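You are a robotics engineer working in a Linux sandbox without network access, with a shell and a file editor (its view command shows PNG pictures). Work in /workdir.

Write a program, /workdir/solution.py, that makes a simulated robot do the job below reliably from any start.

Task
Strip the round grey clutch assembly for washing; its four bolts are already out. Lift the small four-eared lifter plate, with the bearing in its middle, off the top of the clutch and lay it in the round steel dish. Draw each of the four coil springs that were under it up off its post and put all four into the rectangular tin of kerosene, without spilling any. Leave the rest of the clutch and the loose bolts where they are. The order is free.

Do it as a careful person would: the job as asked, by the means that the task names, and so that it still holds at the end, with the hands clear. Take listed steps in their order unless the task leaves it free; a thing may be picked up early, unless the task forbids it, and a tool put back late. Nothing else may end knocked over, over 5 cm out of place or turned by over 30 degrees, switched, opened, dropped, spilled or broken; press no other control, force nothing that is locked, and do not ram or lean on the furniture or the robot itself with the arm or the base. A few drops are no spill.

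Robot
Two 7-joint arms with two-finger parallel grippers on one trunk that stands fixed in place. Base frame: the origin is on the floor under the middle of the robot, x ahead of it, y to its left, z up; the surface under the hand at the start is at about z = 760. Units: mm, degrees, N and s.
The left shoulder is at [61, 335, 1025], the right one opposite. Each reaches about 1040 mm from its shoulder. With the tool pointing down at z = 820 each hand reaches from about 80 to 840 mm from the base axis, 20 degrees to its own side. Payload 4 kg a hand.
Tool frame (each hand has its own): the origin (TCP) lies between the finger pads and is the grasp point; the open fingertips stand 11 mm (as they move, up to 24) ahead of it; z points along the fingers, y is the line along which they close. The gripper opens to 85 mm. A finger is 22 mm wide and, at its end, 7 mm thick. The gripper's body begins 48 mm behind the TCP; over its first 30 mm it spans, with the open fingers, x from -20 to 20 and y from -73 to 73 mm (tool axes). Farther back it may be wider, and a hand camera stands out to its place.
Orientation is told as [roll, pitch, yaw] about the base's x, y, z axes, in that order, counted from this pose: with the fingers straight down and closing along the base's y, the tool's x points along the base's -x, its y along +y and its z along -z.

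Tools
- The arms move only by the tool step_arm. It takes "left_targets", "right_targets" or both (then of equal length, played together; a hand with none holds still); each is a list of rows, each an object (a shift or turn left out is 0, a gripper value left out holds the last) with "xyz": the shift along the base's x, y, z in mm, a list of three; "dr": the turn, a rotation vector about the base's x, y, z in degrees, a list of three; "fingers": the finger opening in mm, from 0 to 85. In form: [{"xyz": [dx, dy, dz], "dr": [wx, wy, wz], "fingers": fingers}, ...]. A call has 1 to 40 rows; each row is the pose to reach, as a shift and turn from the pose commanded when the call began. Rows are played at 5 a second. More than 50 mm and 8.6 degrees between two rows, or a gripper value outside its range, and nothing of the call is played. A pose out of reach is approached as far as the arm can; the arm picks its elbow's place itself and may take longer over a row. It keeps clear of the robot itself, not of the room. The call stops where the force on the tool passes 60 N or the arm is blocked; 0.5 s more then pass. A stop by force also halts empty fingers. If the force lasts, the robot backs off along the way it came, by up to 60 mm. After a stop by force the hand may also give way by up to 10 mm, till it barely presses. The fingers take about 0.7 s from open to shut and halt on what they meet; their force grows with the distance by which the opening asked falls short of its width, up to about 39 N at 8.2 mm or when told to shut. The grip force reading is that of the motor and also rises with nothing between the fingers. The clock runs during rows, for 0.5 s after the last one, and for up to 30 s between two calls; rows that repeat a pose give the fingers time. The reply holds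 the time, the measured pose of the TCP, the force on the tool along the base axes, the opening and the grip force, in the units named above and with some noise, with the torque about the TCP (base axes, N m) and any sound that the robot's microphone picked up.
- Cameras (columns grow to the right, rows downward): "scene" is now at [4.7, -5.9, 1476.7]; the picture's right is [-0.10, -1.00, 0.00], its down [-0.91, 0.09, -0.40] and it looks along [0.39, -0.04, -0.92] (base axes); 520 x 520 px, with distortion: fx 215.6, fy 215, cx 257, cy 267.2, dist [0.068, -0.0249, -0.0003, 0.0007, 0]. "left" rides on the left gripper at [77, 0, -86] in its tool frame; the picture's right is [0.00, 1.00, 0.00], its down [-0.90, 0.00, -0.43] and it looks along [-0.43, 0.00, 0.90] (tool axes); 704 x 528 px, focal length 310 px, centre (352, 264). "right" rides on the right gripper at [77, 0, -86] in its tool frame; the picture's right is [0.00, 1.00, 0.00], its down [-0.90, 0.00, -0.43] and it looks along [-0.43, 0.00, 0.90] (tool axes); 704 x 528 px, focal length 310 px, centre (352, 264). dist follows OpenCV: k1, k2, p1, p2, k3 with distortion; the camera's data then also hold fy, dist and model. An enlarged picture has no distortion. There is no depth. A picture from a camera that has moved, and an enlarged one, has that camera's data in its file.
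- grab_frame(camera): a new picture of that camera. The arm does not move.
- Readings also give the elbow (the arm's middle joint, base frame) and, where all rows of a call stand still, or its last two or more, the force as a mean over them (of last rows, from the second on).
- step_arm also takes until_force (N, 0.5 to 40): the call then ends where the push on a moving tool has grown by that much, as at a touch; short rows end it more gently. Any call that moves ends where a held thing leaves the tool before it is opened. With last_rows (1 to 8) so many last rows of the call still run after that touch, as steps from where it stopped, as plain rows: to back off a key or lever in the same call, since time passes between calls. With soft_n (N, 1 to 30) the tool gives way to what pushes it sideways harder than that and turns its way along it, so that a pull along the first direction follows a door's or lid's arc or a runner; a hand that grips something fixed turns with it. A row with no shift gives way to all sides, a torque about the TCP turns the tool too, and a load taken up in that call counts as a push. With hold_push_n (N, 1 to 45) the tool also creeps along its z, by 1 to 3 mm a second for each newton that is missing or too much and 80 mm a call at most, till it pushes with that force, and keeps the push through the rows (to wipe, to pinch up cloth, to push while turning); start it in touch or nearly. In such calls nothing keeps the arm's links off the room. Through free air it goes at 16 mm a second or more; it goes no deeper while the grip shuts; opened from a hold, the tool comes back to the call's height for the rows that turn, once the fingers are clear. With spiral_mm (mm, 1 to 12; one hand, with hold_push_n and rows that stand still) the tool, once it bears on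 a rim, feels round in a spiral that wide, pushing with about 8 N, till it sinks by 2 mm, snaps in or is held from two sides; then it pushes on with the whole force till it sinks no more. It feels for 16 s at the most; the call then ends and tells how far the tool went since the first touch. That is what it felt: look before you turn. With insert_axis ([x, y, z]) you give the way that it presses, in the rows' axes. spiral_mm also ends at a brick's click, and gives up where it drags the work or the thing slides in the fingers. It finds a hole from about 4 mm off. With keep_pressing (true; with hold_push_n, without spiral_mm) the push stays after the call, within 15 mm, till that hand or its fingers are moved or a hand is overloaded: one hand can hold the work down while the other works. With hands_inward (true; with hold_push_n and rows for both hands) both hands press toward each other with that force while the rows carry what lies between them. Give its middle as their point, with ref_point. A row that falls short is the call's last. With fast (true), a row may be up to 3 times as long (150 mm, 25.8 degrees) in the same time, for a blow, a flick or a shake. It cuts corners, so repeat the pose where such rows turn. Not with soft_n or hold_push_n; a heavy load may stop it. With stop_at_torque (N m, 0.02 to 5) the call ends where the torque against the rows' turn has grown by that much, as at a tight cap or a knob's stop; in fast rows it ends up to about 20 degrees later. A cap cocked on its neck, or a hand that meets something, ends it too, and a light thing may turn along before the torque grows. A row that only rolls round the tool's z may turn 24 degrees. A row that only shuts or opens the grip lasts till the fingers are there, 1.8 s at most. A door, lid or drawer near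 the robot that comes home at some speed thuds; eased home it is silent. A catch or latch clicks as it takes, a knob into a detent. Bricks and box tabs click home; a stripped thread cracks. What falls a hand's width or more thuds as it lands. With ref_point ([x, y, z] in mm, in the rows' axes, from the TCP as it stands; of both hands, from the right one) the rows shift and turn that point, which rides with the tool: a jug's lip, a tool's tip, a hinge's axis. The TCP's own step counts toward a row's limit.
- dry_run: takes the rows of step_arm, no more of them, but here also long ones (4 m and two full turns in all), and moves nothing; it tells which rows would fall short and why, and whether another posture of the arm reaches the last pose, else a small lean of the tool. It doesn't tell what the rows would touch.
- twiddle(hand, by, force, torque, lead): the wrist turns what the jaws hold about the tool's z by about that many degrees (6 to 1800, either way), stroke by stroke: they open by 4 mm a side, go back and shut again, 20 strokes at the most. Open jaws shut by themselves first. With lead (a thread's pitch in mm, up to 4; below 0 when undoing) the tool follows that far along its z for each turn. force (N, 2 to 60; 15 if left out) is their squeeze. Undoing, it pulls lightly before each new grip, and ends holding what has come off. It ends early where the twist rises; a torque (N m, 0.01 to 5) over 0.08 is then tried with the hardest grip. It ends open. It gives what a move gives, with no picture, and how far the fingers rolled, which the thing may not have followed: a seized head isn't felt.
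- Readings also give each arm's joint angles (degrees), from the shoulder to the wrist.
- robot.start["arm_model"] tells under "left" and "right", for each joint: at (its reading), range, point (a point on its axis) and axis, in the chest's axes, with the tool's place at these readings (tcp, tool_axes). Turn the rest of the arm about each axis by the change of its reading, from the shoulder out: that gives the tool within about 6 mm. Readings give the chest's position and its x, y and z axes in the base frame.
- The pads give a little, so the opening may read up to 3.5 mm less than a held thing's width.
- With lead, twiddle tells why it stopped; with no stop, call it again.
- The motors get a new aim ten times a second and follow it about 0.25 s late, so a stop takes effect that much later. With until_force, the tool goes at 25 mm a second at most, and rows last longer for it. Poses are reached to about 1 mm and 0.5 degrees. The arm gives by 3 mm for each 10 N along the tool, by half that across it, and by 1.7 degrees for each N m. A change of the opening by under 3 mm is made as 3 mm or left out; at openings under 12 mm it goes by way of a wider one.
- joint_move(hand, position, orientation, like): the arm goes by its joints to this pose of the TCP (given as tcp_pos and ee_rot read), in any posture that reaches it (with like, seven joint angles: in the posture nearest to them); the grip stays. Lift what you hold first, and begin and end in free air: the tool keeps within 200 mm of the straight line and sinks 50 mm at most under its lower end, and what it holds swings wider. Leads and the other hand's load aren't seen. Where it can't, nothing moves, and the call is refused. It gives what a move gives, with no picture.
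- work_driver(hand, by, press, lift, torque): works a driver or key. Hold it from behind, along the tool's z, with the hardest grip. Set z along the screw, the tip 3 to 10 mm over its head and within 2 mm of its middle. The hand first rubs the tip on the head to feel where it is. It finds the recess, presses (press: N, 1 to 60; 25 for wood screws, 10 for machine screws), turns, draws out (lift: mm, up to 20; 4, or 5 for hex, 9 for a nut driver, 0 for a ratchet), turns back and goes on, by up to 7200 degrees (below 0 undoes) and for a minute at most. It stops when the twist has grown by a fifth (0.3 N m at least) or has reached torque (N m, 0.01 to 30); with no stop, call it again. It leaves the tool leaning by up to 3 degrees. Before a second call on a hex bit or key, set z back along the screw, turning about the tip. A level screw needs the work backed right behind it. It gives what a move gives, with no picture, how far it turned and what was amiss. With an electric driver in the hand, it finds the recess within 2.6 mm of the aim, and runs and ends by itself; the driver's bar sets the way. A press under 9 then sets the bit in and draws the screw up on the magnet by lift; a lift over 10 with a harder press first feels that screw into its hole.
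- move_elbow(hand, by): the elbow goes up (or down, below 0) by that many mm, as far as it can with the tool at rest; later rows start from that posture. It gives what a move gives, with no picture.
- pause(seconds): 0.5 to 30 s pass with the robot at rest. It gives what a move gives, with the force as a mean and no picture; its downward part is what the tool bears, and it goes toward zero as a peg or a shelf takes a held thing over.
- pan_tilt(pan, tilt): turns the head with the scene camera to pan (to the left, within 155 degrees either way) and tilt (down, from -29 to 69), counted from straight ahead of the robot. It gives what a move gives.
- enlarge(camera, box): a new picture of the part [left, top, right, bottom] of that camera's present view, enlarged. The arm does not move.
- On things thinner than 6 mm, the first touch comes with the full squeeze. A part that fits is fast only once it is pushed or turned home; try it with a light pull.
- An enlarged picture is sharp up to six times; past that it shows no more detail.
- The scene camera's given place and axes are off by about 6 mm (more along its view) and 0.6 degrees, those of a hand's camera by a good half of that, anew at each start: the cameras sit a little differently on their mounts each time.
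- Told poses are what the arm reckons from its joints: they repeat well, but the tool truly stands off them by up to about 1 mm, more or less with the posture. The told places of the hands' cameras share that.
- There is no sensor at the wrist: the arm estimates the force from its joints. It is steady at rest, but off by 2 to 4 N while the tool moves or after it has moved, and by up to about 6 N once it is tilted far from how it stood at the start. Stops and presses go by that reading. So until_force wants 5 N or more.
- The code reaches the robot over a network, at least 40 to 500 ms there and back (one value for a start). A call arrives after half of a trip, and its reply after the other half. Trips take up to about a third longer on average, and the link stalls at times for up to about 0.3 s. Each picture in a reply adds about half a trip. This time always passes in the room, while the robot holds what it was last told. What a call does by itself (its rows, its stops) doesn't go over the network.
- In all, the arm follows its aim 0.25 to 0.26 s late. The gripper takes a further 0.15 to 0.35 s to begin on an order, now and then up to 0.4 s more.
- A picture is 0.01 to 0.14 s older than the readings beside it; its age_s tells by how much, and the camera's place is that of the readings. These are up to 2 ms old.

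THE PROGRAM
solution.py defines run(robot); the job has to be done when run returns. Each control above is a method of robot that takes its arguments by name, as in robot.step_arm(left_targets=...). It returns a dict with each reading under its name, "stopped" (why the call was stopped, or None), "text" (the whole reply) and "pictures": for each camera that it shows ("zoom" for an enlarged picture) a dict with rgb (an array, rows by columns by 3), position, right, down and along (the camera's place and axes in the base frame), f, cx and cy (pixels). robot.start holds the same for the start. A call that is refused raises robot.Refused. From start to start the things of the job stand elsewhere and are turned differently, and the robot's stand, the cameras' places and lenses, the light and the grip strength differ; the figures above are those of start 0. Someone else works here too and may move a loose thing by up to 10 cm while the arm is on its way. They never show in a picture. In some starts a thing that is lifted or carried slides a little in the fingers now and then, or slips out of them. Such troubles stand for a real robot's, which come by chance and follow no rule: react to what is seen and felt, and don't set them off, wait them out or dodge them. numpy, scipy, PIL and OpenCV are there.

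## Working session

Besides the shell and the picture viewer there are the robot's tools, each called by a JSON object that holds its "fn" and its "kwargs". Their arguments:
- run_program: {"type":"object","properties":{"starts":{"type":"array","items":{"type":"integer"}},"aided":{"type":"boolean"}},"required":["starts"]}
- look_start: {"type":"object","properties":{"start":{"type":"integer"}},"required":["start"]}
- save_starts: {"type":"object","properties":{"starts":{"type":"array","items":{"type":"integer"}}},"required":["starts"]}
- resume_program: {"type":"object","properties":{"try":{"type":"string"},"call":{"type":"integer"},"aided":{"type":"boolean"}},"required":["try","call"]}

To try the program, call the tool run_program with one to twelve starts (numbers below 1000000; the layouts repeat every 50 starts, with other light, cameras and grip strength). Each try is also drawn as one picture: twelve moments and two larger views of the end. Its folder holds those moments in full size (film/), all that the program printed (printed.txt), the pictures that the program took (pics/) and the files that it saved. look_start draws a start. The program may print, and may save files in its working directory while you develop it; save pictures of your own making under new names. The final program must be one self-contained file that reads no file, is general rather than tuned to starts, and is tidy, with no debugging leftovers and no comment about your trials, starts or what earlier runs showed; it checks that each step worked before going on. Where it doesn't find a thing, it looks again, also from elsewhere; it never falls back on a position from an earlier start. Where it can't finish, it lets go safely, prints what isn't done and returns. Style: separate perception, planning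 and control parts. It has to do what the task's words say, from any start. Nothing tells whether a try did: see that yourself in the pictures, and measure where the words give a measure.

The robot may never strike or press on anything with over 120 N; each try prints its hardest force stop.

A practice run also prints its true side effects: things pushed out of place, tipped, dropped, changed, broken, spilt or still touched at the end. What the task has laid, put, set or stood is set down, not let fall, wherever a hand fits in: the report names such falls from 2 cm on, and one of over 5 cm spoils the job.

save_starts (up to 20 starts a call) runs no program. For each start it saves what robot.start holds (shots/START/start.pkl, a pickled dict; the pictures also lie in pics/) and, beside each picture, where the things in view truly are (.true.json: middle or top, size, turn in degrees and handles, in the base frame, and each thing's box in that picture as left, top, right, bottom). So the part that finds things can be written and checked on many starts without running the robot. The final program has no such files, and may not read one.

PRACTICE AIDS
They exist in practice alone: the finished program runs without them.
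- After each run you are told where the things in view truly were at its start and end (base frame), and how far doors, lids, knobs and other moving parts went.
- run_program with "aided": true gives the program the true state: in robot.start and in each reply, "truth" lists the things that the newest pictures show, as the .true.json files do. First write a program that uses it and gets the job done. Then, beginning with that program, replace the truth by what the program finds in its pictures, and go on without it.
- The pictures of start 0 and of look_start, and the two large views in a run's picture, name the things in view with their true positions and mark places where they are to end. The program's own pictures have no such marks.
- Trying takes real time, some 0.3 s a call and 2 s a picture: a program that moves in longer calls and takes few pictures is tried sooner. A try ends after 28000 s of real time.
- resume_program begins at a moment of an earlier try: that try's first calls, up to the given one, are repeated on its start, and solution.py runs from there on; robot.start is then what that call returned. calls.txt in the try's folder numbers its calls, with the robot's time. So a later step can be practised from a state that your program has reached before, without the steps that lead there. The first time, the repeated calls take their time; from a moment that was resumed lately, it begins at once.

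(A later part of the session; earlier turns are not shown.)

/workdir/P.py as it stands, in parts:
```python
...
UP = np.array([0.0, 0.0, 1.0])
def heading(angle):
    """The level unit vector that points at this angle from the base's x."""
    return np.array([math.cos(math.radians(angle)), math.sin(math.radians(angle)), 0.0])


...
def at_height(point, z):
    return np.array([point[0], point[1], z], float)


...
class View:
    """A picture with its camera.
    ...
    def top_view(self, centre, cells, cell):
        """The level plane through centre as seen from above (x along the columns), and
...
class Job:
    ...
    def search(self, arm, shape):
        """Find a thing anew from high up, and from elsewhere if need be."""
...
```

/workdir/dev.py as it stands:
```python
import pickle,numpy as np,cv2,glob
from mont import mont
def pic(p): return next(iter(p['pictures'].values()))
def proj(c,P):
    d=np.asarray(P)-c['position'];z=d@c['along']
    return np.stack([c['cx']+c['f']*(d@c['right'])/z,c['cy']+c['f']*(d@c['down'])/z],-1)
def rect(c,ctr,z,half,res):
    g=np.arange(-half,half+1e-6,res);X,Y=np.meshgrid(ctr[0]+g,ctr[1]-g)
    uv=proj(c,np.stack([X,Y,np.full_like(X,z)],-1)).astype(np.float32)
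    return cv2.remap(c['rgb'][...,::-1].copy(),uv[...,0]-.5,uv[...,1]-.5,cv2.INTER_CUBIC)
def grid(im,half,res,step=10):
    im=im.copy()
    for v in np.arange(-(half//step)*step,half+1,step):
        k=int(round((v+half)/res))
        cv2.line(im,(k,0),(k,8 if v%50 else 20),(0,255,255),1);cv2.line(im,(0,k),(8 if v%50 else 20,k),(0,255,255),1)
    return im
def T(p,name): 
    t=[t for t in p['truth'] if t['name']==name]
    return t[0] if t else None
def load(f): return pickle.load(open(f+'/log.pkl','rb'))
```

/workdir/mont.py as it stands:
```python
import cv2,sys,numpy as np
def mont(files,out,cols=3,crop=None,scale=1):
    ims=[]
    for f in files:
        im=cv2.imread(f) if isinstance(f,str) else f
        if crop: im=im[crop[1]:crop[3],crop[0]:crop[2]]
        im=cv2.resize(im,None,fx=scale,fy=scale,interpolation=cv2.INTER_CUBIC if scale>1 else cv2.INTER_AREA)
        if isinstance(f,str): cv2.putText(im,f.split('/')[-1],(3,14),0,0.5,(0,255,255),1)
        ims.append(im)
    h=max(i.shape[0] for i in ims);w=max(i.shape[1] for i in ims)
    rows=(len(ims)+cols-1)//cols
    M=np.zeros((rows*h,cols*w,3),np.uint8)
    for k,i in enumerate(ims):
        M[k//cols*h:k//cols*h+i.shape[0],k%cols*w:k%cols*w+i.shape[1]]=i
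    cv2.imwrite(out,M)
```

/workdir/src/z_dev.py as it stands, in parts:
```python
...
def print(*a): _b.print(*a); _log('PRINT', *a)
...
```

{"fn": "run_program", "kwargs": {"starts": [100,101,102,103,104,105,106,107,108,109,110,111], "aided": true}}

```text
start 100: the program ran to its end; ended at 199 s after 119 calls; force stops 0; side effects: none; picture: runs/009_start100/film.png
truly, at the start (base frame, mm): clutch lifter plate middle [600.0, -1.0, 804.0], turned -90.0 degrees; parts dish top [596.0, -445.0, 774.0], turned 0.0 degrees; worn clutch spring middle [618.0, -19.0, 785.0], turned -90.0 degrees; kerosene wash tin middle [455.0, 219.0, 797.0], turned -12.0 degrees; worn clutch spring middle [618.0, 18.0, 785.0], turned -90.0 degrees; worn clutch spring middle [582.0, 18.0, 785.0], turned -90.0 degrees; worn clutch spring middle [582.0, -19.0, 785.0], turned -90.0 degrees; lifter bearing ring middle [600.0, 0.0, 804.0], turned to 0.0 degrees (shut 0.0, open 360.0); ribbed clutch hub middle [600.0, 0.0, 778.0], turned -90.0 degrees; steel parts dish middle [596.0, -445.0, 781.0], turned 0.0 degrees; clutch pressure plate middle [600.0, 0.0, 780.0], turned -90.0 degrees; clutch bolt middle [740.0, -119.0, 771.0], turned -90.0 degrees; clutch bolt middle [778.0, -164.0, 765.0], turned -5.0 degrees; clutch bolt middle [803.0, -164.0, 765.0], turned 57.0 degrees; clutch bolt middle [806.0, -123.0, 765.0], turned 35.0 degrees
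truly, at the end (base frame, mm): clutch lifter plate middle [655.0, -72.0, 766.0], turned -105.0 degrees; parts dish top [596.0, -445.0, 774.0], turned 0.0 degrees; kerosene wash tin middle [455.0, 219.0, 797.0], turned -12.0 degrees; worn clutch spring middle [587.0, 63.0, 768.0], turned -72.0 degrees; ribbed clutch hub middle [600.0, 0.0, 778.0], turned -90.0 degrees; clutch pressure plate middle [600.0, 0.0, 780.0], turned -90.0 degrees; steel parts dish middle [596.0, -445.0, 781.0], turned 0.0 degrees; cylinder head middle [967.0, 243.0, 806.0], turned -93.0 degrees
truly, parts that move: lifter bearing ring turns from 0 (shut) to 360 (open) degrees: 0 at the start, -32.6 to 0 on the way, -32.6 at the end; main bearing ring turns from 0 (shut) to 360 (open) degrees: 0 at the start, 0 to 0 on the way, 0 at the end; connecting rod turns from 0 (shut) to 360 (open) degrees: 0 at the start, 0 to 0 on the way, 0 at the end
    plate hand [ -3. -98.] [([55.0, -71.0, 5.0], 4)]
   spring hand [-72. 130.] [([-13.0, 62.0, 7.0], 90)]
   spring hand [-96. 141.] [([-73.0, 141.0, 11.0], 90)]
   spring hand [-100.  134.] [([-93.0, 165.0, 11.0], 90)]
   spring hand [-105.  162.] [([-91.0, 144.0, 11.0], 90), ([-92.0, 173.0, 11.0], 90)]
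clock 198.1 calls 119

start 101: the program ran to its end; ended at 63 s after 35 calls; force stops 0; side effects: none; picture: runs/009_start101/film.png
truly, at the start (base frame, mm): clutch lifter plate middle [650.0, -51.0, 804.0], turned -90.0 degrees; parts dish top [747.0, -420.0, 774.0], turned -141.0 degrees; worn clutch spring middle [668.0, -69.0, 785.0], turned -90.0 degrees; kerosene wash tin middle [618.0, 293.0, 797.0], turned 150.0 degrees; worn clutch spring middle [668.0, -32.0, 785.0], turned -90.0 degrees; worn clutch spring middle [632.0, -32.0, 785.0], turned -90.0 degrees; worn clutch spring middle [632.0, -69.0, 785.0], turned -90.0 degrees; lifter bearing ring middle [650.0, -50.0, 804.0], turned to 0.0 degrees (shut 0.0, open 360.0); ribbed clutch hub middle [650.0, -50.0, 778.0], turned -90.0 degrees; clutch pressure plate middle [650.0, -50.0, 780.0], turned -90.0 degrees
truly, at the end (base frame, mm): clutch lifter plate middle [650.0, -50.0, 804.0], turned -97.0 degrees; parts dish top [747.0, -420.0, 774.0], turned -141.0 degrees; worn clutch spring middle [668.0, -69.0, 785.0], turned -90.0 degrees; kerosene wash tin middle [618.0, 293.0, 797.0], turned 150.0 degrees; worn clutch spring middle [668.0, -32.0, 785.0], turned -90.0 degrees; worn clutch spring middle [632.0, -32.0, 785.0], turned -90.0 degrees; worn clutch spring middle [632.0, -68.0, 785.0], turned -90.0 degrees; lifter bearing ring middle [650.0, -49.0, 804.0], turned to -0.0 degrees (shut 0.0, open 360.0); ribbed clutch hub middle [650.0, -50.0, 778.0], turned -90.0 degrees; clutch pressure plate middle [650.0, -50.0, 780.0], turned -90.0 degrees; steel parts dish middle [747.0, -420.0, 781.0], turned -141.0 degrees; crankshaft middle [1032.0, 26.0, 883.0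], turned -90.0 degrees; flywheel rotor middle [1032.0, 26.0, 786.0], turned -90.0 degrees
truly, parts that move: lifter bearing ring turns from 0 (shut) to 360 (open) degrees: 0 at the start, 0 to 0 on the way, -0 at the end; main bearing ring turns from 0 (shut) to 360 (open) degrees: 0 at the start, 0 to 0 on the way, 0 at the end; connecting rod turns from 0 (shut) to 360 (open) degrees: 0 at the start, 0 to 0 on the way, 0 at the end
17 <module>/run/_collect/_drop [652.4, -55.8, 876.0] ['stopped in row 1 (right hand): the held thing left the tool; the comma']
    plate hand [ 1. -6.] [([-1.0, -0.0, 43.0], 0)]
clock 62.7 calls 35

start 102: the program ran to its end; ended at 156 s after 113 calls; force stops 0; side effects: lifter tipped; picture: runs/009_start102/film.png
truly, at the start (base frame, mm): clutch lifter plate middle [650.0, -1.0, 804.0], turned -90.0 degrees; parts dish top [667.0, -313.0, 774.0], turned 146.0 degrees; worn clutch spring middle [668.0, -19.0, 785.0], turned -90.0 degrees; kerosene wash tin middle [589.0, 334.0, 797.0], turned -22.0 degrees; worn clutch spring middle [668.0, 18.0, 785.0], turned -90.0 degrees; worn clutch spring middle [632.0, 18.0, 785.0], turned -90.0 degrees; worn clutch spring middle [632.0, -19.0, 785.0], turned -90.0 degrees; lifter bearing ring middle [650.0, 0.0, 804.0], turned to 0.0 degrees (shut 0.0, open 360.0); ribbed clutch hub middle [650.0, 0.0, 778.0], turned -90.0 degrees; clutch pressure plate middle [650.0, 0.0, 780.0], turned -90.0 degrees
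truly, at the end (base frame, mm): clutch lifter plate middle [597.0, -241.0, 764.0], turned 87.0 degrees; parts dish top [667.0, -313.0, 774.0], turned 146.0 degrees; worn clutch spring middle [636.0, 121.0, 774.0], turned -85.0 degrees; kerosene wash tin middle [589.0, 334.0, 797.0], turned -22.0 degrees; worn clutch spring middle [653.0, 75.0, 774.0], turned -92.0 degrees; worn clutch spring middle [503.0, 186.0, 768.0], turned -104.0 degrees; worn clutch spring middle [613.0, 120.0, 774.0], turned -69.0 degrees; ribbed clutch hub middle [650.0, 0.0, 778.0], turned -90.0 degrees; clutch pressure plate middle [650.0, 0.0, 780.0], turned -90.0 degrees; lifter bearing ring middle [597.0, -242.0, 764.0], turned to 0.4 degrees (shut 0.0, open 360.0); steel parts dish middle [667.0, -313.0, 781.0], turned 146.0 degrees; cylinder head middle [1017.0, 243.0, 806.0], turned -93.0 degrees; main bearing ring middle [1032.0, 76.0, 886.0], turned to 0.0 degrees (shut 0.0, open 360.0); crankshaft middle [1032.0, 76.0, 883.0], turned -90.0 degrees; flywheel rotor middle [1032.0, 76.0, 786.0], turned -90.0 degrees
truly, parts that move: lifter bearing ring turns from 0 (shut) to 360 (open) degrees: 0 at the start, 0 to 0.4 on the way, 0.4 at the end; main bearing ring turns from 0 (shut) to 360 (open) degrees: 0 at the start, 0 to 0 on the way, 0 at the end; connecting rod turns from 0 (shut) to 360 (open) degrees: 0 at the start, 0 to 0 on the way, 0 at the end
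    plate hand [  6. -96.] [([-51.0, -241.0, 3.0], 180)]
42 <module>/run/_collect/_drop [610.5, 165.0, 897.5] ['heard: thud']
   spring hand [-39. 164.] [([-146.0, 185.0, 7.0], 90)]
62 <module>/run/_collect/_drop [649.8, 86.7, 896.8] ['heard: thud']
   spring hand [ 1. 87.] [([4.0, 75.0, 13.0], 0)]
82 <module>/run/_collect/_drop [613.2, 123.2, 896.8] ['heard: thud']
   spring hand [-36. 123.] [([-36.0, 120.0, 13.0], 0)]
102 <module>/run/_collect/_drop [628.9, 146.0, 896.6] ['heard: thud']
   spring hand [-20. 145.] [([-13.0, 120.0, 13.0], 0)]
clock 155.6 calls 113

start 103: the program ran to its end; ended at 53 s after 35 calls; force stops 0; side effects: none; picture: runs/009_start103/film.png
truly, at the start (base frame, mm): clutch lifter plate middle [650.0, 49.0, 804.0], turned -90.0 degrees; parts dish top [593.0, -316.0, 774.0], turned 113.0 degrees; worn clutch spring middle [668.0, 31.0, 785.0], turned -90.0 degrees; kerosene wash tin middle [615.0, 320.0, 797.0], turned 74.0 degrees; worn clutch spring middle [668.0, 68.0, 785.0], turned -90.0 degrees; worn clutch spring middle [632.0, 68.0, 785.0], turned -90.0 degrees; worn clutch spring middle [632.0, 31.0, 785.0], turned -90.0 degrees; steel parts dish middle [593.0, -316.0, 781.0], turned 113.0 degrees; lifter bearing ring middle [650.0, 50.0, 804.0], turned to 0.0 degrees (shut 0.0, open 360.0); ribbed clutch hub middle [650.0, 50.0, 778.0], turned -90.0 degrees; clutch pressure plate middle [650.0, 50.0, 780.0], turned -90.0 degrees; clutch bolt middle [790.0, -69.0, 771.0], turned -90.0 degrees
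truly, at the end (base frame, mm): clutch lifter plate middle [648.0, 46.0, 804.0], turned -90.0 degrees; parts dish top [593.0, -316.0, 774.0], turned 113.0 degrees; worn clutch spring middle [668.0, 31.0, 785.0], turned -90.0 degrees; kerosene wash tin middle [615.0, 320.0, 797.0], turned 74.0 degrees; worn clutch spring middle [668.0, 68.0, 785.0], turned -90.0 degrees; worn clutch spring middle [632.0, 68.0, 785.0], turned -90.0 degrees; worn clutch spring middle [632.0, 31.0, 785.0], turned -90.0 degrees; lifter bearing ring middle [648.0, 47.0, 804.0], turned to -0.0 degrees (shut 0.0, open 360.0); ribbed clutch hub middle [650.0, 50.0, 778.0], turned -90.0 degrees; clutch pressure plate middle [650.0, 50.0, 780.0], turned -90.0 degrees; steel parts dish middle [593.0, -316.0, 781.0], turned 113.0 degrees; crankshaft middle [1032.0, 126.0, 883.0], turned -90.0 degrees; flywheel rotor middle [1032.0, 126.0, 786.0], turned -90.0 degrees
truly, parts that move: lifter bearing ring turns from 0 (shut) to 360 (open) degrees: 0 at the start, 0 to 0 on the way, -0 at the end; main bearing ring turns from 0 (shut) to 360 (open) degrees: 0 at the start, 0 to 0 on the way, 0 at the end; connecting rod turns from 0 (shut) to 360 (open) degrees: 0 at the start, 0 to 0 on the way, 0 at the end
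    plate hand [0. 0.] [([-1.0, -4.0, 42.0], 0)]
clock 52.5 calls 35

start 104: the program ran to its end; ended at 136 s after 91 calls; force stops 0; side effects: lifter tipped; lifter was dropped, not set down; picture: runs/009_start104/film.png
truly, at the start (base frame, mm): clutch lifter plate middle [550.0, 49.0, 804.0], turned -90.0 degrees; parts dish top [653.0, -257.0, 774.0], turned -130.0 degrees; worn clutch spring middle [568.0, 32.0, 785.0], turned -90.0 degrees; kerosene wash tin middle [596.0, 307.0, 797.0], turned 176.0 degrees; worn clutch spring middle [568.0, 68.0, 785.0], turned -90.0 degrees; worn clutch spring middle [532.0, 68.0, 785.0], turned -90.0 degrees; worn clutch spring middle [532.0, 32.0, 785.0], turned -90.0 degrees; lifter bearing ring middle [550.0, 50.0, 804.0], turned to 0.0 degrees (shut 0.0, open 360.0); ribbed clutch hub middle [550.0, 50.0, 778.0], turned -90.0 degrees; steel parts dish middle [653.0, -257.0, 781.0], turned -130.0 degrees; clutch pressure plate middle [550.0, 50.0, 780.0], turned -90.0 degrees; clutch bolt middle [690.0, -69.0, 771.0], turned -90.0 degrees; clutch bolt middle [728.0, -113.0, 765.0], turned -5.0 degrees
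truly, at the end (base frame, mm): clutch lifter plate middle [557.0, -234.0, 764.0], turned 21.0 degrees; parts dish top [653.0, -257.0, 774.0], turned -130.0 degrees; worn clutch spring middle [545.0, 9.0, 799.0], turned 1.0 degrees; kerosene wash tin middle [596.0, 307.0, 797.0], turned 176.0 degrees; worn clutch spring middle [568.0, 68.0, 785.0], turned -90.0 degrees; worn clutch spring middle [532.0, 69.0, 785.0], turned -84.0 degrees; worn clutch spring middle [524.0, 46.0, 793.0], turned -54.0 degrees; ribbed clutch hub middle [550.0, 50.0, 778.0], turned -90.0 degrees; clutch pressure plate middle [550.0, 50.0, 780.0], turned -90.0 degrees; clutch bolt middle [690.0, -69.0, 771.0], turned -90.0 degrees; clutch bolt middle [756.0, -73.0, 765.0], turned 35.0 degrees; clutch bolt middle [728.0, -113.0, 765.0], turned -5.0 degrees; lifter bearing ring middle [556.0, -234.0, 764.0], turned to 0.5 degrees (shut 0.0, open 360.0); steel parts dish middle [653.0, -257.0, 781.0], turned -130.0 degrees; main bearing ring middle [932.0, 126.0, 886.0], turned to 0.0 degrees (shut 0.0, open 360.0); crankshaft middle [932.0, 126.0, 883.0], turned -90.0 degrees
truly, parts that move: lifter bearing ring turns from 0 (shut) to 360 (open) degrees: 0 at the start, 0 to 0.5 on the way, 0.5 at the end; main bearing ring turns from 0 (shut) to 360 (open) degrees: 0 at the start, 0 to 0 on the way, 0 at the end; connecting rod turns from 0 (shut) to 360 (open) degrees: 0 at the start, 0 to 0 on the way, 0 at the end
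    plate hand [  61. -188.] [([7.0, -284.0, 3.0], 180)]
   spring hand [-18.  19.] []
   spring hand [-9. 27.] [([-25.0, -4.0, 32.0], 62)]
the fingers didn't touch down where they should
   spring hand [ 19. -19.] [([-4.0, -41.0, 38.0], 90)]
clock 135.8 calls 91

start 105: the program ran to its end; ended at 57 s after 35 calls; force stops 0; side effects: none; picture: runs/009_start105/film.png
truly, at the start (base frame, mm): clutch lifter plate middle [600.0, -1.0, 804.0], turned -90.0 degrees; parts dish top [515.0, -155.0, 774.0], turned 2.0 degrees; worn clutch spring middle [618.0, -19.0, 785.0], turned -90.0 degrees; kerosene wash tin middle [530.0, 317.0, 797.0], turned -131.0 degrees; worn clutch spring middle [618.0, 18.0, 785.0], turned -90.0 degrees; worn clutch spring middle [582.0, 18.0, 785.0], turned -90.0 degrees; worn clutch spring middle [582.0, -19.0, 785.0], turned -90.0 degrees; steel parts dish middle [515.0, -155.0, 781.0], turned 2.0 degrees; lifter bearing ring middle [600.0, 0.0, 804.0], turned to 0.0 degrees (shut 0.0, open 360.0); ribbed clutch hub middle [600.0, 0.0, 778.0], turned -90.0 degrees; clutch pressure plate middle [600.0, 0.0, 780.0], turned -90.0 degrees; clutch bolt middle [740.0, -119.0, 771.0], turned -90.0 degrees
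truly, at the end (base frame, mm): clutch lifter plate middle [600.0, -4.0, 804.0], turned -92.0 degrees; parts dish top [515.0, -155.0, 774.0], turned 2.0 degrees; worn clutch spring middle [618.0, -19.0, 785.0], turned -90.0 degrees; kerosene wash tin middle [530.0, 317.0, 797.0], turned -131.0 degrees; worn clutch spring middle [618.0, 18.0, 785.0], turned -90.0 degrees; worn clutch spring middle [582.0, 18.0, 785.0], turned -90.0 degrees; worn clutch spring middle [582.0, -19.0, 785.0], turned -90.0 degrees; lifter bearing ring middle [600.0, -3.0, 804.0], turned to -0.0 degrees (shut 0.0, open 360.0); ribbed clutch hub middle [600.0, 0.0, 778.0], turned -90.0 degrees; clutch pressure plate middle [600.0, 0.0, 780.0], turned -90.0 degrees; steel parts dish middle [515.0, -155.0, 781.0], turned 2.0 degrees; crankshaft middle [982.0, 76.0, 883.0], turned -90.0 degrees; flywheel rotor middle [982.0, 76.0, 786.0], turned -90.0 degrees
truly, parts that move: lifter bearing ring turns from 0 (shut) to 360 (open) degrees: 0 at the start, 0 to 0 on the way, -0 at the end; main bearing ring turns from 0 (shut) to 360 (open) degrees: 0 at the start, 0 to 0 on the way, 0 at the end; connecting rod turns from 0 (shut) to 360 (open) degrees: 0 at the start, 0 to 0 on the way, 0 at the end
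    plate hand [-1.  0.] [([-1.0, -4.0, 42.0], 0)]
clock 56.3 calls 35

start 106: the program ran to its end; ended at 175 s after 99 calls; force stops 0; side effects: lifter was dropped, not set down; picture: runs/009_start106/film.png
truly, at the start (base frame, mm): clutch lifter plate middle [550.0, -51.0, 804.0], turned -90.0 degrees; parts dish top [425.0, -406.0, 774.0], turned -175.0 degrees; worn clutch spring middle [568.0, -69.0, 785.0], turned -90.0 degrees; kerosene wash tin middle [467.0, 185.0, 797.0], turned 9.0 degrees; worn clutch spring middle [568.0, -32.0, 785.0], turned -90.0 degrees; worn clutch spring middle [532.0, -32.0, 785.0], turned -90.0 degrees; worn clutch spring middle [532.0, -68.0, 785.0], turned -90.0 degrees; lifter bearing ring middle [550.0, -50.0, 804.0], turned to 0.0 degrees (shut 0.0, open 360.0); steel parts dish middle [425.0, -406.0, 781.0], turned -175.0 degrees; ribbed clutch hub middle [550.0, -50.0, 778.0], turned -90.0 degrees; clutch pressure plate middle [550.0, -50.0, 780.0], turned -90.0 degrees; clutch bolt middle [690.0, -169.0, 771.0], turned -90.0 degrees; clutch bolt middle [728.0, -214.0, 765.0], turned -5.0 degrees; clutch bolt middle [753.0, -214.0, 765.0], turned 57.0 degrees; clutch bolt middle [756.0, -173.0, 765.0], turned 35.0 degrees
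truly, at the end (base frame, mm): clutch lifter plate middle [517.0, -152.0, 764.0], turned -93.0 degrees; parts dish top [425.0, -406.0, 774.0], turned -175.0 degrees; worn clutch spring middle [542.0, 31.0, 768.0], turned -94.0 degrees; kerosene wash tin middle [467.0, 185.0, 797.0], turned 9.0 degrees; worn clutch spring middle [569.0, -30.0, 785.0], turned -97.0 degrees; worn clutch spring middle [532.0, -32.0, 785.0], turned -90.0 degrees; worn clutch spring middle [499.0, 66.0, 774.0], turned -124.0 degrees; ribbed clutch hub middle [550.0, -50.0, 778.0], turned -90.0 degrees; clutch pressure plate middle [550.0, -50.0, 780.0], turned -90.0 degrees; lifter bearing ring middle [517.0, -151.0, 764.0], turned to 0.1 degrees (shut 0.0, open 360.0); clutch bolt middle [728.0, -214.0, 765.0], turned -5.0 degrees; steel parts dish middle [425.0, -406.0, 781.0], turned -175.0 degrees; crankshaft middle [932.0, 26.0, 883.0], turned -90.0 degrees; flywheel rotor middle [932.0, 26.0, 786.0], turned -90.0 degrees
truly, parts that move: lifter bearing ring turns from 0 (shut) to 360 (open) degrees: 0 at the start, 0 to 0.1 on the way, 0.1 at the end; main bearing ring turns from 0 (shut) to 360 (open) degrees: 0 at the start, 0 to 0 on the way, 0 at the end; connecting rod turns from 0 (shut) to 360 (open) degrees: 0 at the start, 0 to 0 on the way, 0 at the end; lower bearing ring turns from 0 (shut) to 360 (open) degrees: 0 at the start, 0 to 0 on the way, 0 at the end
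17 <module>/run/_collect/_drop [512.4, -162.2, 876.4] ['heard: thud']
    plate hand [ -39. -111.] [([-34.0, -101.0, 3.0], 0)]
   spring hand [18. 17.] []
   spring hand [-54. 118.] [([-51.0, 116.0, 13.0], 0)]
   spring hand [-28.  95.] [([-8.0, 81.0, 7.0], 90)]
   spring hand [18. 18.] []
clock 173.3 calls 99

start 107: the program ran to its end; ended at 146 s after 106 calls; force stops 0; side effects: lifter was dropped, not set down; picture: runs/009_start107/film.png
truly, at the start (base frame, mm): clutch lifter plate middle [550.0, -1.0, 804.0], turned -90.0 degrees; parts dish top [401.0, -215.0, 774.0], turned 169.0 degrees; worn clutch spring middle [568.0, -18.0, 785.0], turned -90.0 degrees; kerosene wash tin middle [513.0, 186.0, 797.0], turned 89.0 degrees; worn clutch spring middle [568.0, 18.0, 785.0], turned -90.0 degrees; worn clutch spring middle [532.0, 18.0, 785.0], turned -90.0 degrees; worn clutch spring middle [532.0, -18.0, 785.0], turned -90.0 degrees; steel parts dish middle [401.0, -215.0, 781.0], turned 169.0 degrees; lifter bearing ring middle [550.0, 0.0, 804.0], turned to 0.0 degrees (shut 0.0, open 360.0); ribbed clutch hub middle [550.0, 0.0, 778.0], turned -90.0 degrees; clutch pressure plate middle [550.0, 0.0, 780.0], turned -90.0 degrees
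truly, at the end (base frame, mm): clutch lifter plate middle [526.0, -75.0, 779.0], turned -106.0 degrees; parts dish top [401.0, -215.0, 774.0], turned 169.0 degrees; kerosene wash tin middle [513.0, 186.0, 797.0], turned 89.0 degrees; worn clutch spring middle [569.0, 18.0, 785.0], turned -90.0 degrees; worn clutch spring middle [526.0, 61.0, 774.0], turned 156.0 degrees; ribbed clutch hub middle [550.0, 0.0, 778.0], turned -90.0 degrees; clutch pressure plate middle [550.0, 0.0, 780.0], turned -90.0 degrees; lifter bearing ring middle [526.0, -74.0, 780.0], turned to 3.2 degrees (shut 0.0, open 360.0); steel parts dish middle [401.0, -215.0, 781.0], turned 169.0 degrees; cylinder head middle [917.0, 243.0, 806.0], turned -93.0 degrees; main bearing ring middle [932.0, 76.0, 886.0], turned to 0.0 degrees (shut 0.0, open 360.0); crankshaft middle [932.0, 76.0, 883.0], turned -90.0 degrees; flywheel rotor middle [932.0, 76.0, 786.0], turned -90.0 degrees; connecting rod middle [941.0, 39.0, 851.0], turned to 0.0 degrees (shut 0.0, open 360.0)
truly, parts that move: lifter bearing ring turns from 0 (shut) to 360 (open) degrees: 0 at the start, 0 to 3.5 on the way, 3.2 at the end; main bearing ring turns from 0 (shut) to 360 (open) degrees: 0 at the start, 0 to 0 on the way, 0 at the end; connecting rod turns from 0 (shut) to 360 (open) degrees: 0 at the start, 0 to 0 on the way, 0 at the end
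    plate hand [-28. -39.] [([-21.0, -59.0, 25.0], 64)]
42 <module>/run/_collect/_drop [522.8, 72.6, 897.0] ['heard: thud']
   spring hand [-28.  74.] [([-25.0, 62.0, 13.0], 0)]
   spring hand [-35. 138.] [([-38.0, 115.0, 11.0], 90)]
   spring hand [ 18. -19.] []
   spring hand [-20. 118.] [([-12.0, 120.0, 11.0], 90)]
clock 146.2 calls 106

start 108: the program ran to its end; ended at 67 s after 44 calls; force stops 0; side effects: lifter tipped; lifter was dropped, not set down; picture: runs/009_start108/film.png
truly, at the start (base frame, mm): clutch lifter plate middle [600.0, 49.0, 804.0], turned -90.0 degrees; parts dish top [491.0, -210.0, 774.0], turned 59.0 degrees; worn clutch spring middle [618.0, 31.0, 785.0], turned -90.0 degrees; kerosene wash tin middle [478.0, 317.0, 797.0], turned -130.0 degrees; worn clutch spring middle [618.0, 68.0, 785.0], turned -90.0 degrees; worn clutch spring middle [582.0, 68.0, 785.0], turned -90.0 degrees; worn clutch spring middle [582.0, 31.0, 785.0], turned -90.0 degrees; steel parts dish middle [491.0, -210.0, 781.0], turned 59.0 degrees; lifter bearing ring middle [600.0, 50.0, 804.0], turned to 0.0 degrees (shut 0.0, open 360.0); ribbed clutch hub middle [600.0, 50.0, 778.0], turned -90.0 degrees; clutch pressure plate middle [600.0, 50.0, 780.0], turned -90.0 degrees
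truly, at the end (base frame, mm): clutch lifter plate middle [580.0, -43.0, 764.0], turned 101.0 degrees; parts dish top [491.0, -210.0, 774.0], turned 59.0 degrees; worn clutch spring middle [618.0, 31.0, 785.0], turned -90.0 degrees; kerosene wash tin middle [478.0, 317.0, 797.0], turned -130.0 degrees; worn clutch spring middle [618.0, 68.0, 785.0], turned -90.0 degrees; worn clutch spring middle [582.0, 68.0, 785.0], turned -90.0 degrees; worn clutch spring middle [582.0, 33.0, 785.0], turned -89.0 degrees; ribbed clutch hub middle [600.0, 50.0, 778.0], turned -90.0 degrees; clutch pressure plate middle [600.0, 50.0, 780.0], turned -90.0 degrees; lifter bearing ring middle [581.0, -44.0, 764.0], turned to 0.4 degrees (shut 0.0, open 360.0); steel parts dish middle [491.0, -210.0, 781.0], turned 59.0 degrees; crankshaft middle [982.0, 126.0, 883.0], turned -90.0 degrees; flywheel rotor middle [982.0, 126.0, 786.0], turned -90.0 degrees
truly, parts that move: lifter bearing ring turns from 0 (shut) to 360 (open) degrees: 0 at the start, 0 to 0.4 on the way, 0.4 at the end; main bearing ring turns from 0 (shut) to 360 (open) degrees: 0 at the start, 0 to 0 on the way, 0 at the end; connecting rod turns from 0 (shut) to 360 (open) degrees: 0 at the start, 0 to 0 on the way, 0 at the end
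    plate hand [-27. -64.] [([-20.0, -91.0, 3.0], 180)]
41 _collect/_drop/rise [581.7, 32.1, 897.9] ['stopped in row 3 (left hand): the held thing left the tool; the comman']
the part slipped in the fingers
the part slipped in the fingers
the part slipped in the fingers
the part slipped in the fingers
clock 67.4 calls 44

start 109: the program ran to its end; ended at 149 s after 97 calls; force stops 0; side effects: lifter was dropped, not set down; picture: runs/009_start109/film.png
truly, at the start (base frame, mm): clutch lifter plate middle [600.0, -51.0, 804.0], turned -90.0 degrees; parts dish top [433.0, -307.0, 774.0], turned -110.0 degrees; worn clutch spring middle [618.0, -69.0, 785.0], turned -90.0 degrees; kerosene wash tin middle [545.0, 263.0, 797.0], turned 46.0 degrees; worn clutch spring middle [618.0, -32.0, 785.0], turned -90.0 degrees; worn clutch spring middle [582.0, -32.0, 785.0], turned -90.0 degrees; worn clutch spring middle [582.0, -69.0, 785.0], turned -90.0 degrees; steel parts dish middle [433.0, -307.0, 781.0], turned -110.0 degrees; lifter bearing ring middle [600.0, -50.0, 804.0], turned to 0.0 degrees (shut 0.0, open 360.0); ribbed clutch hub middle [600.0, -50.0, 778.0], turned -90.0 degrees; clutch pressure plate middle [600.0, -50.0, 780.0], turned -90.0 degrees; clutch bolt middle [740.0, -169.0, 771.0], turned -90.0 degrees; clutch bolt middle [778.0, -214.0, 765.0], turned -5.0 degrees
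truly, at the end (base frame, mm): clutch lifter plate middle [557.0, -127.0, 779.0], turned -87.0 degrees; parts dish top [433.0, -307.0, 774.0], turned -110.0 degrees; worn clutch spring middle [674.0, -1.0, 768.0], turned -84.0 degrees; kerosene wash tin middle [545.0, 263.0, 797.0], turned 46.0 degrees; worn clutch spring middle [607.0, -25.0, 794.0], turned -63.0 degrees; worn clutch spring middle [560.0, 111.0, 774.0], turned -89.0 degrees; ribbed clutch hub middle [600.0, -51.0, 778.0], turned -90.0 degrees; clutch pressure plate middle [600.0, -51.0, 780.0], turned -90.0 degrees; lifter bearing ring middle [557.0, -126.0, 779.0], turned to 15.1 degrees (shut 0.0, open 360.0); steel parts dish middle [433.0, -307.0, 781.0], turned -110.0 degrees; cylinder head middle [967.0, 193.0, 806.0], turned -93.0 degrees; main bearing ring middle [982.0, 26.0, 886.0], turned to 0.0 degrees (shut 0.0, open 360.0); crankshaft middle [982.0, 26.0, 883.0], turned -90.0 degrees; flywheel rotor middle [982.0, 26.0, 786.0], turned -90.0 degrees; connecting rod middle [991.0, -11.0, 851.0], turned to 0.0 degrees (shut 0.0, open 360.0)
truly, parts that move: lifter bearing ring turns from 0 (shut) to 360 (open) degrees: 0 at the start, 0 to 15.1 on the way, 15.1 at the end; main bearing ring turns from 0 (shut) to 360 (open) degrees: 0 at the start, 0 to 0 on the way, 0 at the end; connecting rod turns from 0 (shut) to 360 (open) degrees: 0 at the start, 0 to 0 on the way, 0 at the end
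    plate hand [-26. -40.] [([-41.0, -74.0, 19.0], 29)]
   spring hand [19. 18.] [([8.0, 26.0, 33.0], 54)]
   spring hand [-13. 122.] [([75.0, 51.0, 7.0], 90)]
the fingers didn't touch down where they should
86 <module>/run/_collect/_drop [559.9, 117.1, 897.3] ['heard: thud']
   spring hand [-39. 169.] [([-39.0, 163.0, 13.0], 0)]
clock 148.5 calls 97

start 110: the program ran to its end; ended at 156 s after 97 calls; force stops 0; side effects: old spring is still touched; lifter was dropped, not set down; picture: runs/009_start110/film.png
truly, at the start (base frame, mm): clutch lifter plate middle [650.0, 49.0, 804.0], turned -90.0 degrees; parts dish top [730.0, -415.0, 774.0], turned 166.0 degrees; worn clutch spring middle [668.0, 31.0, 785.0], turned -90.0 degrees; kerosene wash tin middle [643.0, 398.0, 797.0], turned -85.0 degrees; worn clutch spring middle [668.0, 68.0, 785.0], turned -90.0 degrees; worn clutch spring middle [632.0, 68.0, 785.0], turned -90.0 degrees; worn clutch spring middle [632.0, 31.0, 785.0], turned -90.0 degrees; lifter bearing ring middle [650.0, 50.0, 804.0], turned to 0.0 degrees (shut 0.0, open 360.0); ribbed clutch hub middle [650.0, 50.0, 778.0], turned -90.0 degrees; clutch pressure plate middle [650.0, 50.0, 780.0], turned -90.0 degrees
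truly, at the end (base frame, mm): clutch lifter plate middle [768.0, -252.0, 764.0], turned 57.0 degrees; parts dish top [730.0, -415.0, 774.0], turned 166.0 degrees; worn clutch spring middle [668.0, 30.0, 785.0], turned -84.0 degrees; kerosene wash tin middle [643.0, 398.0, 797.0], turned -85.0 degrees; worn clutch spring middle [655.0, 234.0, 774.0], turned -67.0 degrees; worn clutch spring middle [636.0, 226.0, 768.0], turned -168.0 degrees; worn clutch spring middle [663.0, 50.0, 790.0], turned -101.0 degrees; ribbed clutch hub middle [650.0, 50.0, 778.0], turned -90.0 degrees; clutch pressure plate middle [650.0, 50.0, 780.0], turned -90.0 degrees; lifter bearing ring middle [767.0, -253.0, 764.0], turned to 1.4 degrees (shut 0.0, open 360.0); flywheel rotor middle [1032.0, 126.0, 786.0], turned -90.0 degrees; crankshaft middle [1032.0, 126.0, 883.0], turned -90.0 degrees; steel parts dish middle [730.0, -415.0, 781.0], turned 166.0 degrees; cylinder head middle [1017.0, 293.0, 806.0], turned -93.0 degrees
truly, parts that move: lifter bearing ring turns from 0 (shut) to 360 (open) degrees: 0 at the start, 0 to 1.4 on the way, 1.4 at the end; main bearing ring turns from 0 (shut) to 360 (open) degrees: 0 at the start, 0 to 0 on the way, 0 at the end; connecting rod turns from 0 (shut) to 360 (open) degrees: 0 at the start, 0 to 0 on the way, 0 at the end
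17 <module>/run/_collect/_drop [699.7, -244.9, 876.3] ['heard: thud']
    plate hand [  50. -295.] [([118.0, -302.0, 3.0], 0)]
42 <module>/run/_collect/_drop [651.2, 255.5, 895.9] ['heard: thud']
   spring hand [  2. 206.] [([6.0, 184.0, 13.0], 0)]
62 <module>/run/_collect/_drop [634.3, 209.2, 896.8] ['heard: thud, thud']
   spring hand [-15. 159.] [([-13.0, 176.0, 7.0], 90)]
   spring hand [-17.  30.] [([14.0, 0.0, 29.0], 102)]
the fingers didn't touch down where they should
clock 155.7 calls 97

start 111: the program ran to its end; ended at 131 s after 90 calls; force stops 0; side effects: old spring is still touched; lifter was dropped, not set down; picture: runs/009_start111/film.png
truly, at the start (base frame, mm): clutch lifter plate middle [550.0, 49.0, 804.0], turned -90.0 degrees; parts dish top [545.0, -141.0, 774.0], turned -99.0 degrees; worn clutch spring middle [568.0, 31.0, 785.0], turned -90.0 degrees; kerosene wash tin middle [482.0, 366.0, 797.0], turned 27.0 degrees; worn clutch spring middle [568.0, 68.0, 785.0], turned -90.0 degrees; worn clutch spring middle [532.0, 68.0, 785.0], turned -90.0 degrees; worn clutch spring middle [532.0, 32.0, 785.0], turned -90.0 degrees; steel parts dish middle [545.0, -141.0, 781.0], turned -99.0 degrees; lifter bearing ring middle [550.0, 50.0, 804.0], turned to 0.0 degrees (shut 0.0, open 360.0); ribbed clutch hub middle [550.0, 50.0, 778.0], turned -90.0 degrees; clutch pressure plate middle [550.0, 50.0, 780.0], turned -90.0 degrees; clutch bolt middle [690.0, -69.0, 771.0], turned -90.0 degrees; clutch bolt middle [728.0, -114.0, 765.0], turned -5.0 degrees; clutch bolt middle [753.0, -114.0, 765.0], turned 57.0 degrees; clutch bolt middle [756.0, -73.0, 765.0], turned 35.0 degrees
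truly, at the end (base frame, mm): clutch lifter plate middle [553.0, -38.0, 764.0], turned -83.0 degrees; parts dish top [545.0, -141.0, 774.0], turned -99.0 degrees; worn clutch spring middle [568.0, 32.0, 785.0], turned -95.0 degrees; kerosene wash tin middle [482.0, 366.0, 797.0], turned 27.0 degrees; worn clutch spring middle [537.0, 183.0, 774.0], turned -103.0 degrees; worn clutch spring middle [532.0, 68.0, 785.0], turned -90.0 degrees; worn clutch spring middle [525.0, 44.0, 793.0], turned -78.0 degrees; ribbed clutch hub middle [550.0, 50.0, 778.0], turned -90.0 degrees; clutch pressure plate middle [550.0, 50.0, 780.0], turned -90.0 degrees; lifter bearing ring middle [553.0, -37.0, 764.0], turned to 0.0 degrees (shut 0.0, open 360.0); steel parts dish middle [545.0, -141.0, 781.0], turned -99.0 degrees; crankshaft middle [932.0, 126.0, 883.0], turned -90.0 degrees; flywheel rotor middle [932.0, 126.0, 786.0], turned -90.0 degrees; cylinder head middle [917.0, 293.0, 806.0], turned -93.0 degrees
truly, parts that move: lifter bearing ring turns from 0 (shut) to 360 (open) degrees: 0 at the start, 0 to 0 on the way, 0 at the end; main bearing ring turns from 0 (shut) to 360 (open) degrees: 0 at the start, 0 to 0 on the way, 0 at the end; connecting rod turns from 0 (shut) to 360 (open) degrees: 0 at the start, 0 to 0 on the way, 0 at the end
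    plate hand [ -1. -71.] [([3.0, -87.0, 3.0], 0)]
   spring hand [-26.  29.] [([-26.0, -6.0, 32.0], 7)]
   spring hand [ 19. -18.] []
75 <module>/run/_collect/_drop [536.4, 180.6, 897.1] ['heard: thud']
   spring hand [-15. 131.] [([-14.0, 133.0, 13.0], 0)]
the fingers didn't touch down where they should
clock 131.4 calls 90
```

```bash
cd /workdir && cat > t9.py <<'E'
from dev import *
import sys
S=[];Pl=[]
for f in sorted(glob.glob('runs/009_*')):
    L=load(f)
    for i,l in enumerate(L):
        if l[0].startswith('close') and 'zoom' in l[3]['pictures']:
            im=pic(l[3])['rgb'][...,::-1].copy()
            if l[0]=='closep': Pl.append((f[-3:]+':%d'%i,im))
            else: S.append((f[-3:]+':%d'%i,im[264-150:264+150,352-150:352+150].copy()))
def lab(X):
    o=[]
    for t,im in X:
        cv2.putText(im,t,(3,24),0,.9,(0,255,255),2);o.append(im)
    return o
print(len(S),len(Pl))
mont(lab(S[::2]),'m1.png',7,scale=.66)
mont(lab(Pl[::2]),'m2.png',4,crop=(112,0,592,528),scale=.62)
E
python3 t9.py
```

```text
48 24
```

View /workdir/m1.png

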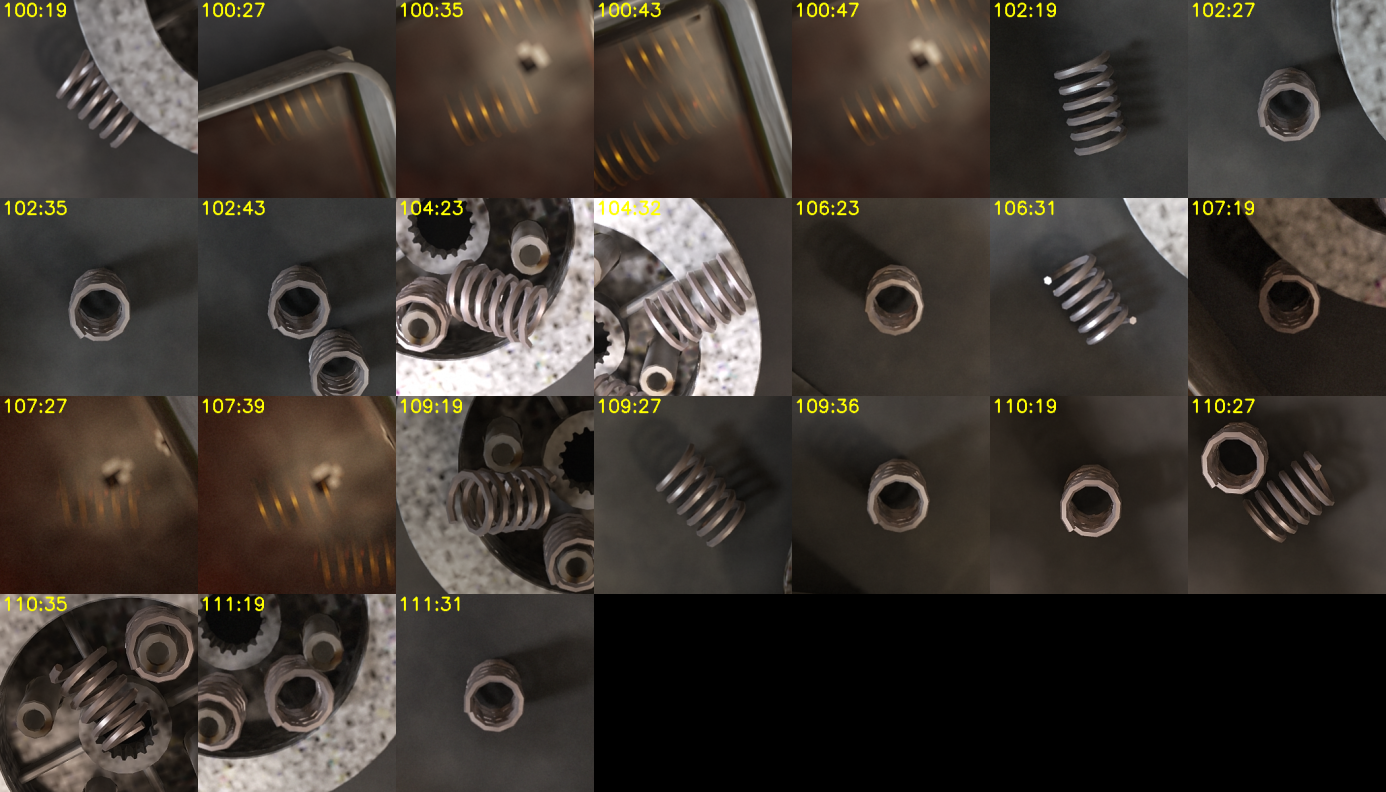

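View /workdir/m2.png

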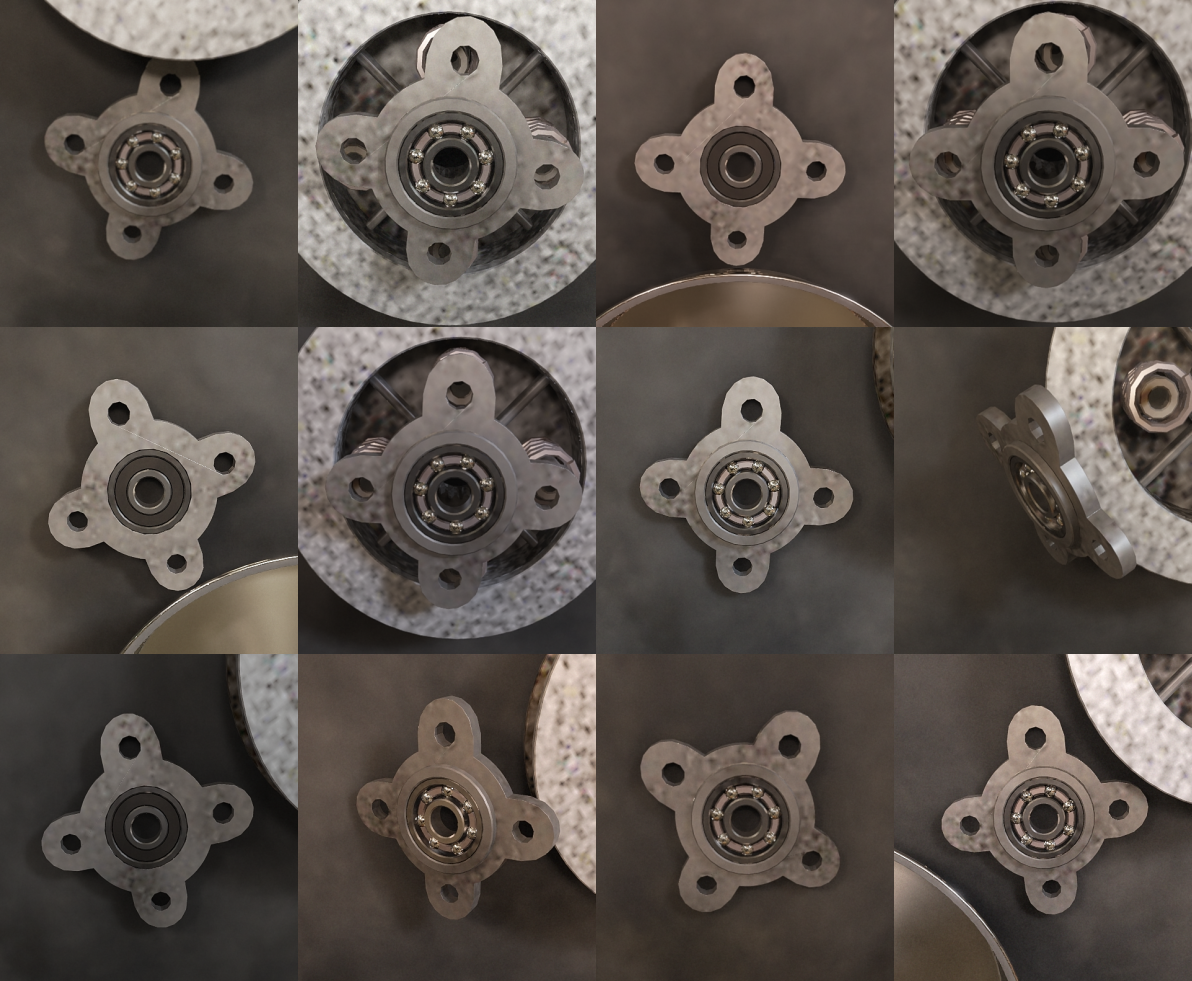

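```bash
cd /workdir && cat > sp.py <<'E'
from P import *
from numpy.lib.stride_tricks import sliding_window_view
Coil = namedtuple("Coil", "centre axis score")
TURNS=5.5;HAND=1;SIDE=1.7;FAINT=.12;BLUR=.4;BACK=.4
BINS=8
def ridge_field(view, centre, cells, cell):
    flat, shown = view.top_view(centre, cells, cell)
    flat = cv2.GaussianBlur(flat, (0, 0), BLUR / cell)
    maps = []
    for k in range(BINS):
        step = SIDE / cell * heading(180 * k / BINS)
        sides = [cv2.warpAffine(flat, np.float32([[1, 0, s * step[0]], [0, 1, s * step[1]]]), (cells, cells), borderMode=cv2.BORDER_REPLICATE) for s in (1, -1)]
        maps.append(np.tanh((flat - np.maximum(*sides)) / FAINT) * shown)
    return np.array(maps, np.float32)

def wire_drawing(axis, ray, phase=0):
    t = np.linspace(-1, 1, 170)
    a = HAND * np.pi * TURNS * t + phase
    u = np.cross(axis, [0.36, 0.48, 0.8]); u /= np.linalg.norm(u); v = np.cross(axis, u)
    out = np.cos(a)[:, None] * u + np.sin(a)[:, None] * v
    wire = 7.4 * out + 12.9 * t[:, None] * axis
    flat = (wire - wire[:, 2:] / ray[2] * ray)[:, :2]
    depth = wire @ ray
    near = np.linalg.norm(flat[:, None] - flat, axis=2) < 1.8
    hidden = (near & (depth[:, None] > depth + 2.5)).any(1)
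    tangent = np.gradient(flat, axis=0)
    weight = np.linalg.norm(tangent, axis=1) * ~hidden * np.where(depth < np.median(depth), 1, BACK)
    bins = np.round(np.arctan2(tangent[:, 0], -tangent[:, 1]) / np.pi * BINS).astype(int) % BINS
    keep = weight > 0
    return flat[keep], bins[keep], (weight[keep] / weight.sum()).astype(np.float32)

def scan_coil(views, around, reach, heights, axes, cell=0.5, phases=(0,)):
    half, steps = int(24 / cell), int(reach / cell)
    size = 2 * steps + 1
    fields = [np.array([ridge_field(v, around + h * UP, size + 2 * half, cell) for h in heights]) for v in views]
    wins = [sliding_window_view(f, (size, size), (2, 3)) for f in fields]
    best = Coil(around, UP, -1)
    for axis in axes:
      for ph in phases:
        total = 0
        for v, w in zip(views, wins):
            ray = around + np.mean(heights) * UP - v.origin; ray /= np.linalg.norm(ray)
            xy, bins, weight = wire_drawing(axis, ray, ph)
            c, r = np.clip(np.round(xy / cell).astype(int) + half, 0, 2 * half).T
            total = total + np.einsum("n,hnij->hij", weight, w[:, bins, r, c]) / len(views)
        h, r, c = np.unravel_index(np.argmax(total), total.shape)
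        if total[h, r, c] > best.score:
            best = Coil(around + [(c - steps) * cell, (r - steps) * cell, heights[h]], axis, float(total[h, r, c]))
    return best

def axes_grid(step):
    out=[UP]
    for tilt in np.linspace(0,90,round(90/step)+1)[1:]:
        span=180 if tilt==90 else 360
        n=math.ceil(span*math.sin(math.radians(tilt))/step)
        out+=[math.sin(math.radians(tilt))*heading(a)+math.cos(math.radians(tilt))*UP for a in np.arange(n)*span/n]
    return out
E
cat > data.py <<'E'
from dev import *
from P import *
import re
def mounts(f):
    m={};h=None
    for l in open(f+'/log.txt'):
        k=re.search(r"camera': '(\w+)'",l)
        if k:h=k.group(1)
        k=re.match(r'\s+ring \[.*?\] \[(.*?)\]',l)
        if k:m[h]=np.array(k.group(1).split(),float)
    return m
D=[]
for f in sorted(glob.glob('runs/009_*')):
    L=load(f);m=mounts(f)
    clutch=[T(l[3],'ribbed clutch hub') for l in L if T(l[3],'ribbed clutch hub')][0]['centre']
    tin=[T(l[3],'kerosene wash tin') for l in L if T(l[3],'kerosene wash tin')][0]
    dish=[T(l[3],'steel parts dish') for l in L if T(l[3],'steel parts dish')][0]
    i=0
    while i<len(L):
        l=L[i]
        if l[0].startswith('wide'): wide=L[i:i+3]
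        if l[0].startswith('close'):
            h=l[1];name='clutch lifter plate' if l[0]=='closep' else 'worn clutch spring'
            z=pic(L[i+1][3]);S=[t for t in L[i][3]['truth'] if t['name']==name]
            if not S: S=[t for t in wide[0][3]['truth'] if t['name']==name]
            t=min(S,key=lambda t:np.linalg.norm(proj(z,t['centre'])-[352,264]))
            D.append(dict(id=f[-3:]+':%d'%(i+1),name=name,truth=t,all=S,mount=m[h],close=[pic(x[3]) for x in L[i:i+4]],wide=[pic(x[3]) for x in wide],clutch=at_height(clutch,760),tin=tin,dish=dish,hand=wide[0][2][h+'_tcp_pos']))
            i+=3
        i+=1
pickle.dump(D,open('strays.pkl','wb'))
print(len(D),D[1]['truth'])
E
python3 data.py
cat > t10.py <<'E'
import sp,pickle,time
from sp import *
D=[d for d in pickle.load(open('strays.pkl','rb')) if 'spring' in d['name']]
cv2.setNumThreads(1)
for hand in(1,-1):
  for turns in(5,5.5,6,6.5):
    sp.HAND=hand;sp.TURNS=turns;o=[]
    for d in D:
        if d['id'] in('102:19','106:31','109:27','110:27'):
            vs=[View(d['close'][k],d['mount'],85) for k in(1,3)];c=np.array(d['truth']['centre'],float)
            r=scan_coil(vs,c,3,[0],[heading(a) for a in range(0,180,6)],phases=np.arange(4)*np.pi/2)
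            o.append(round(r.score,2))
    print(hand,turns,o)
E
python3 t10.py
```

```text
36 {'name': 'worn clutch spring', 'centre': [587.0, 63.0, 768.0], 'size': [18.0, 16.0, 28.0], 'yaw': -72.0, 'tilt': 90, 'foot_top_z': [760.0, 776.0]}
1 5 [0.66, 0.68, 0.77, 0.81]
1 5.5 [0.6, 0.82, 0.76, 0.87]
1 6 [-0.04, 0.11, -0.02, 0.17]
1 6.5 [-0.03, -0.06, 0.01, 0.0]
-1 5 [0.69, 0.6, 0.73, 0.73]
-1 5.5 [0.57, 0.73, 0.71, 0.83]
-1 6 [-0.09, 0.19, -0.01, 0.22]
-1 6.5 [-0.05, -0.1, -0.01, -0.04]
```

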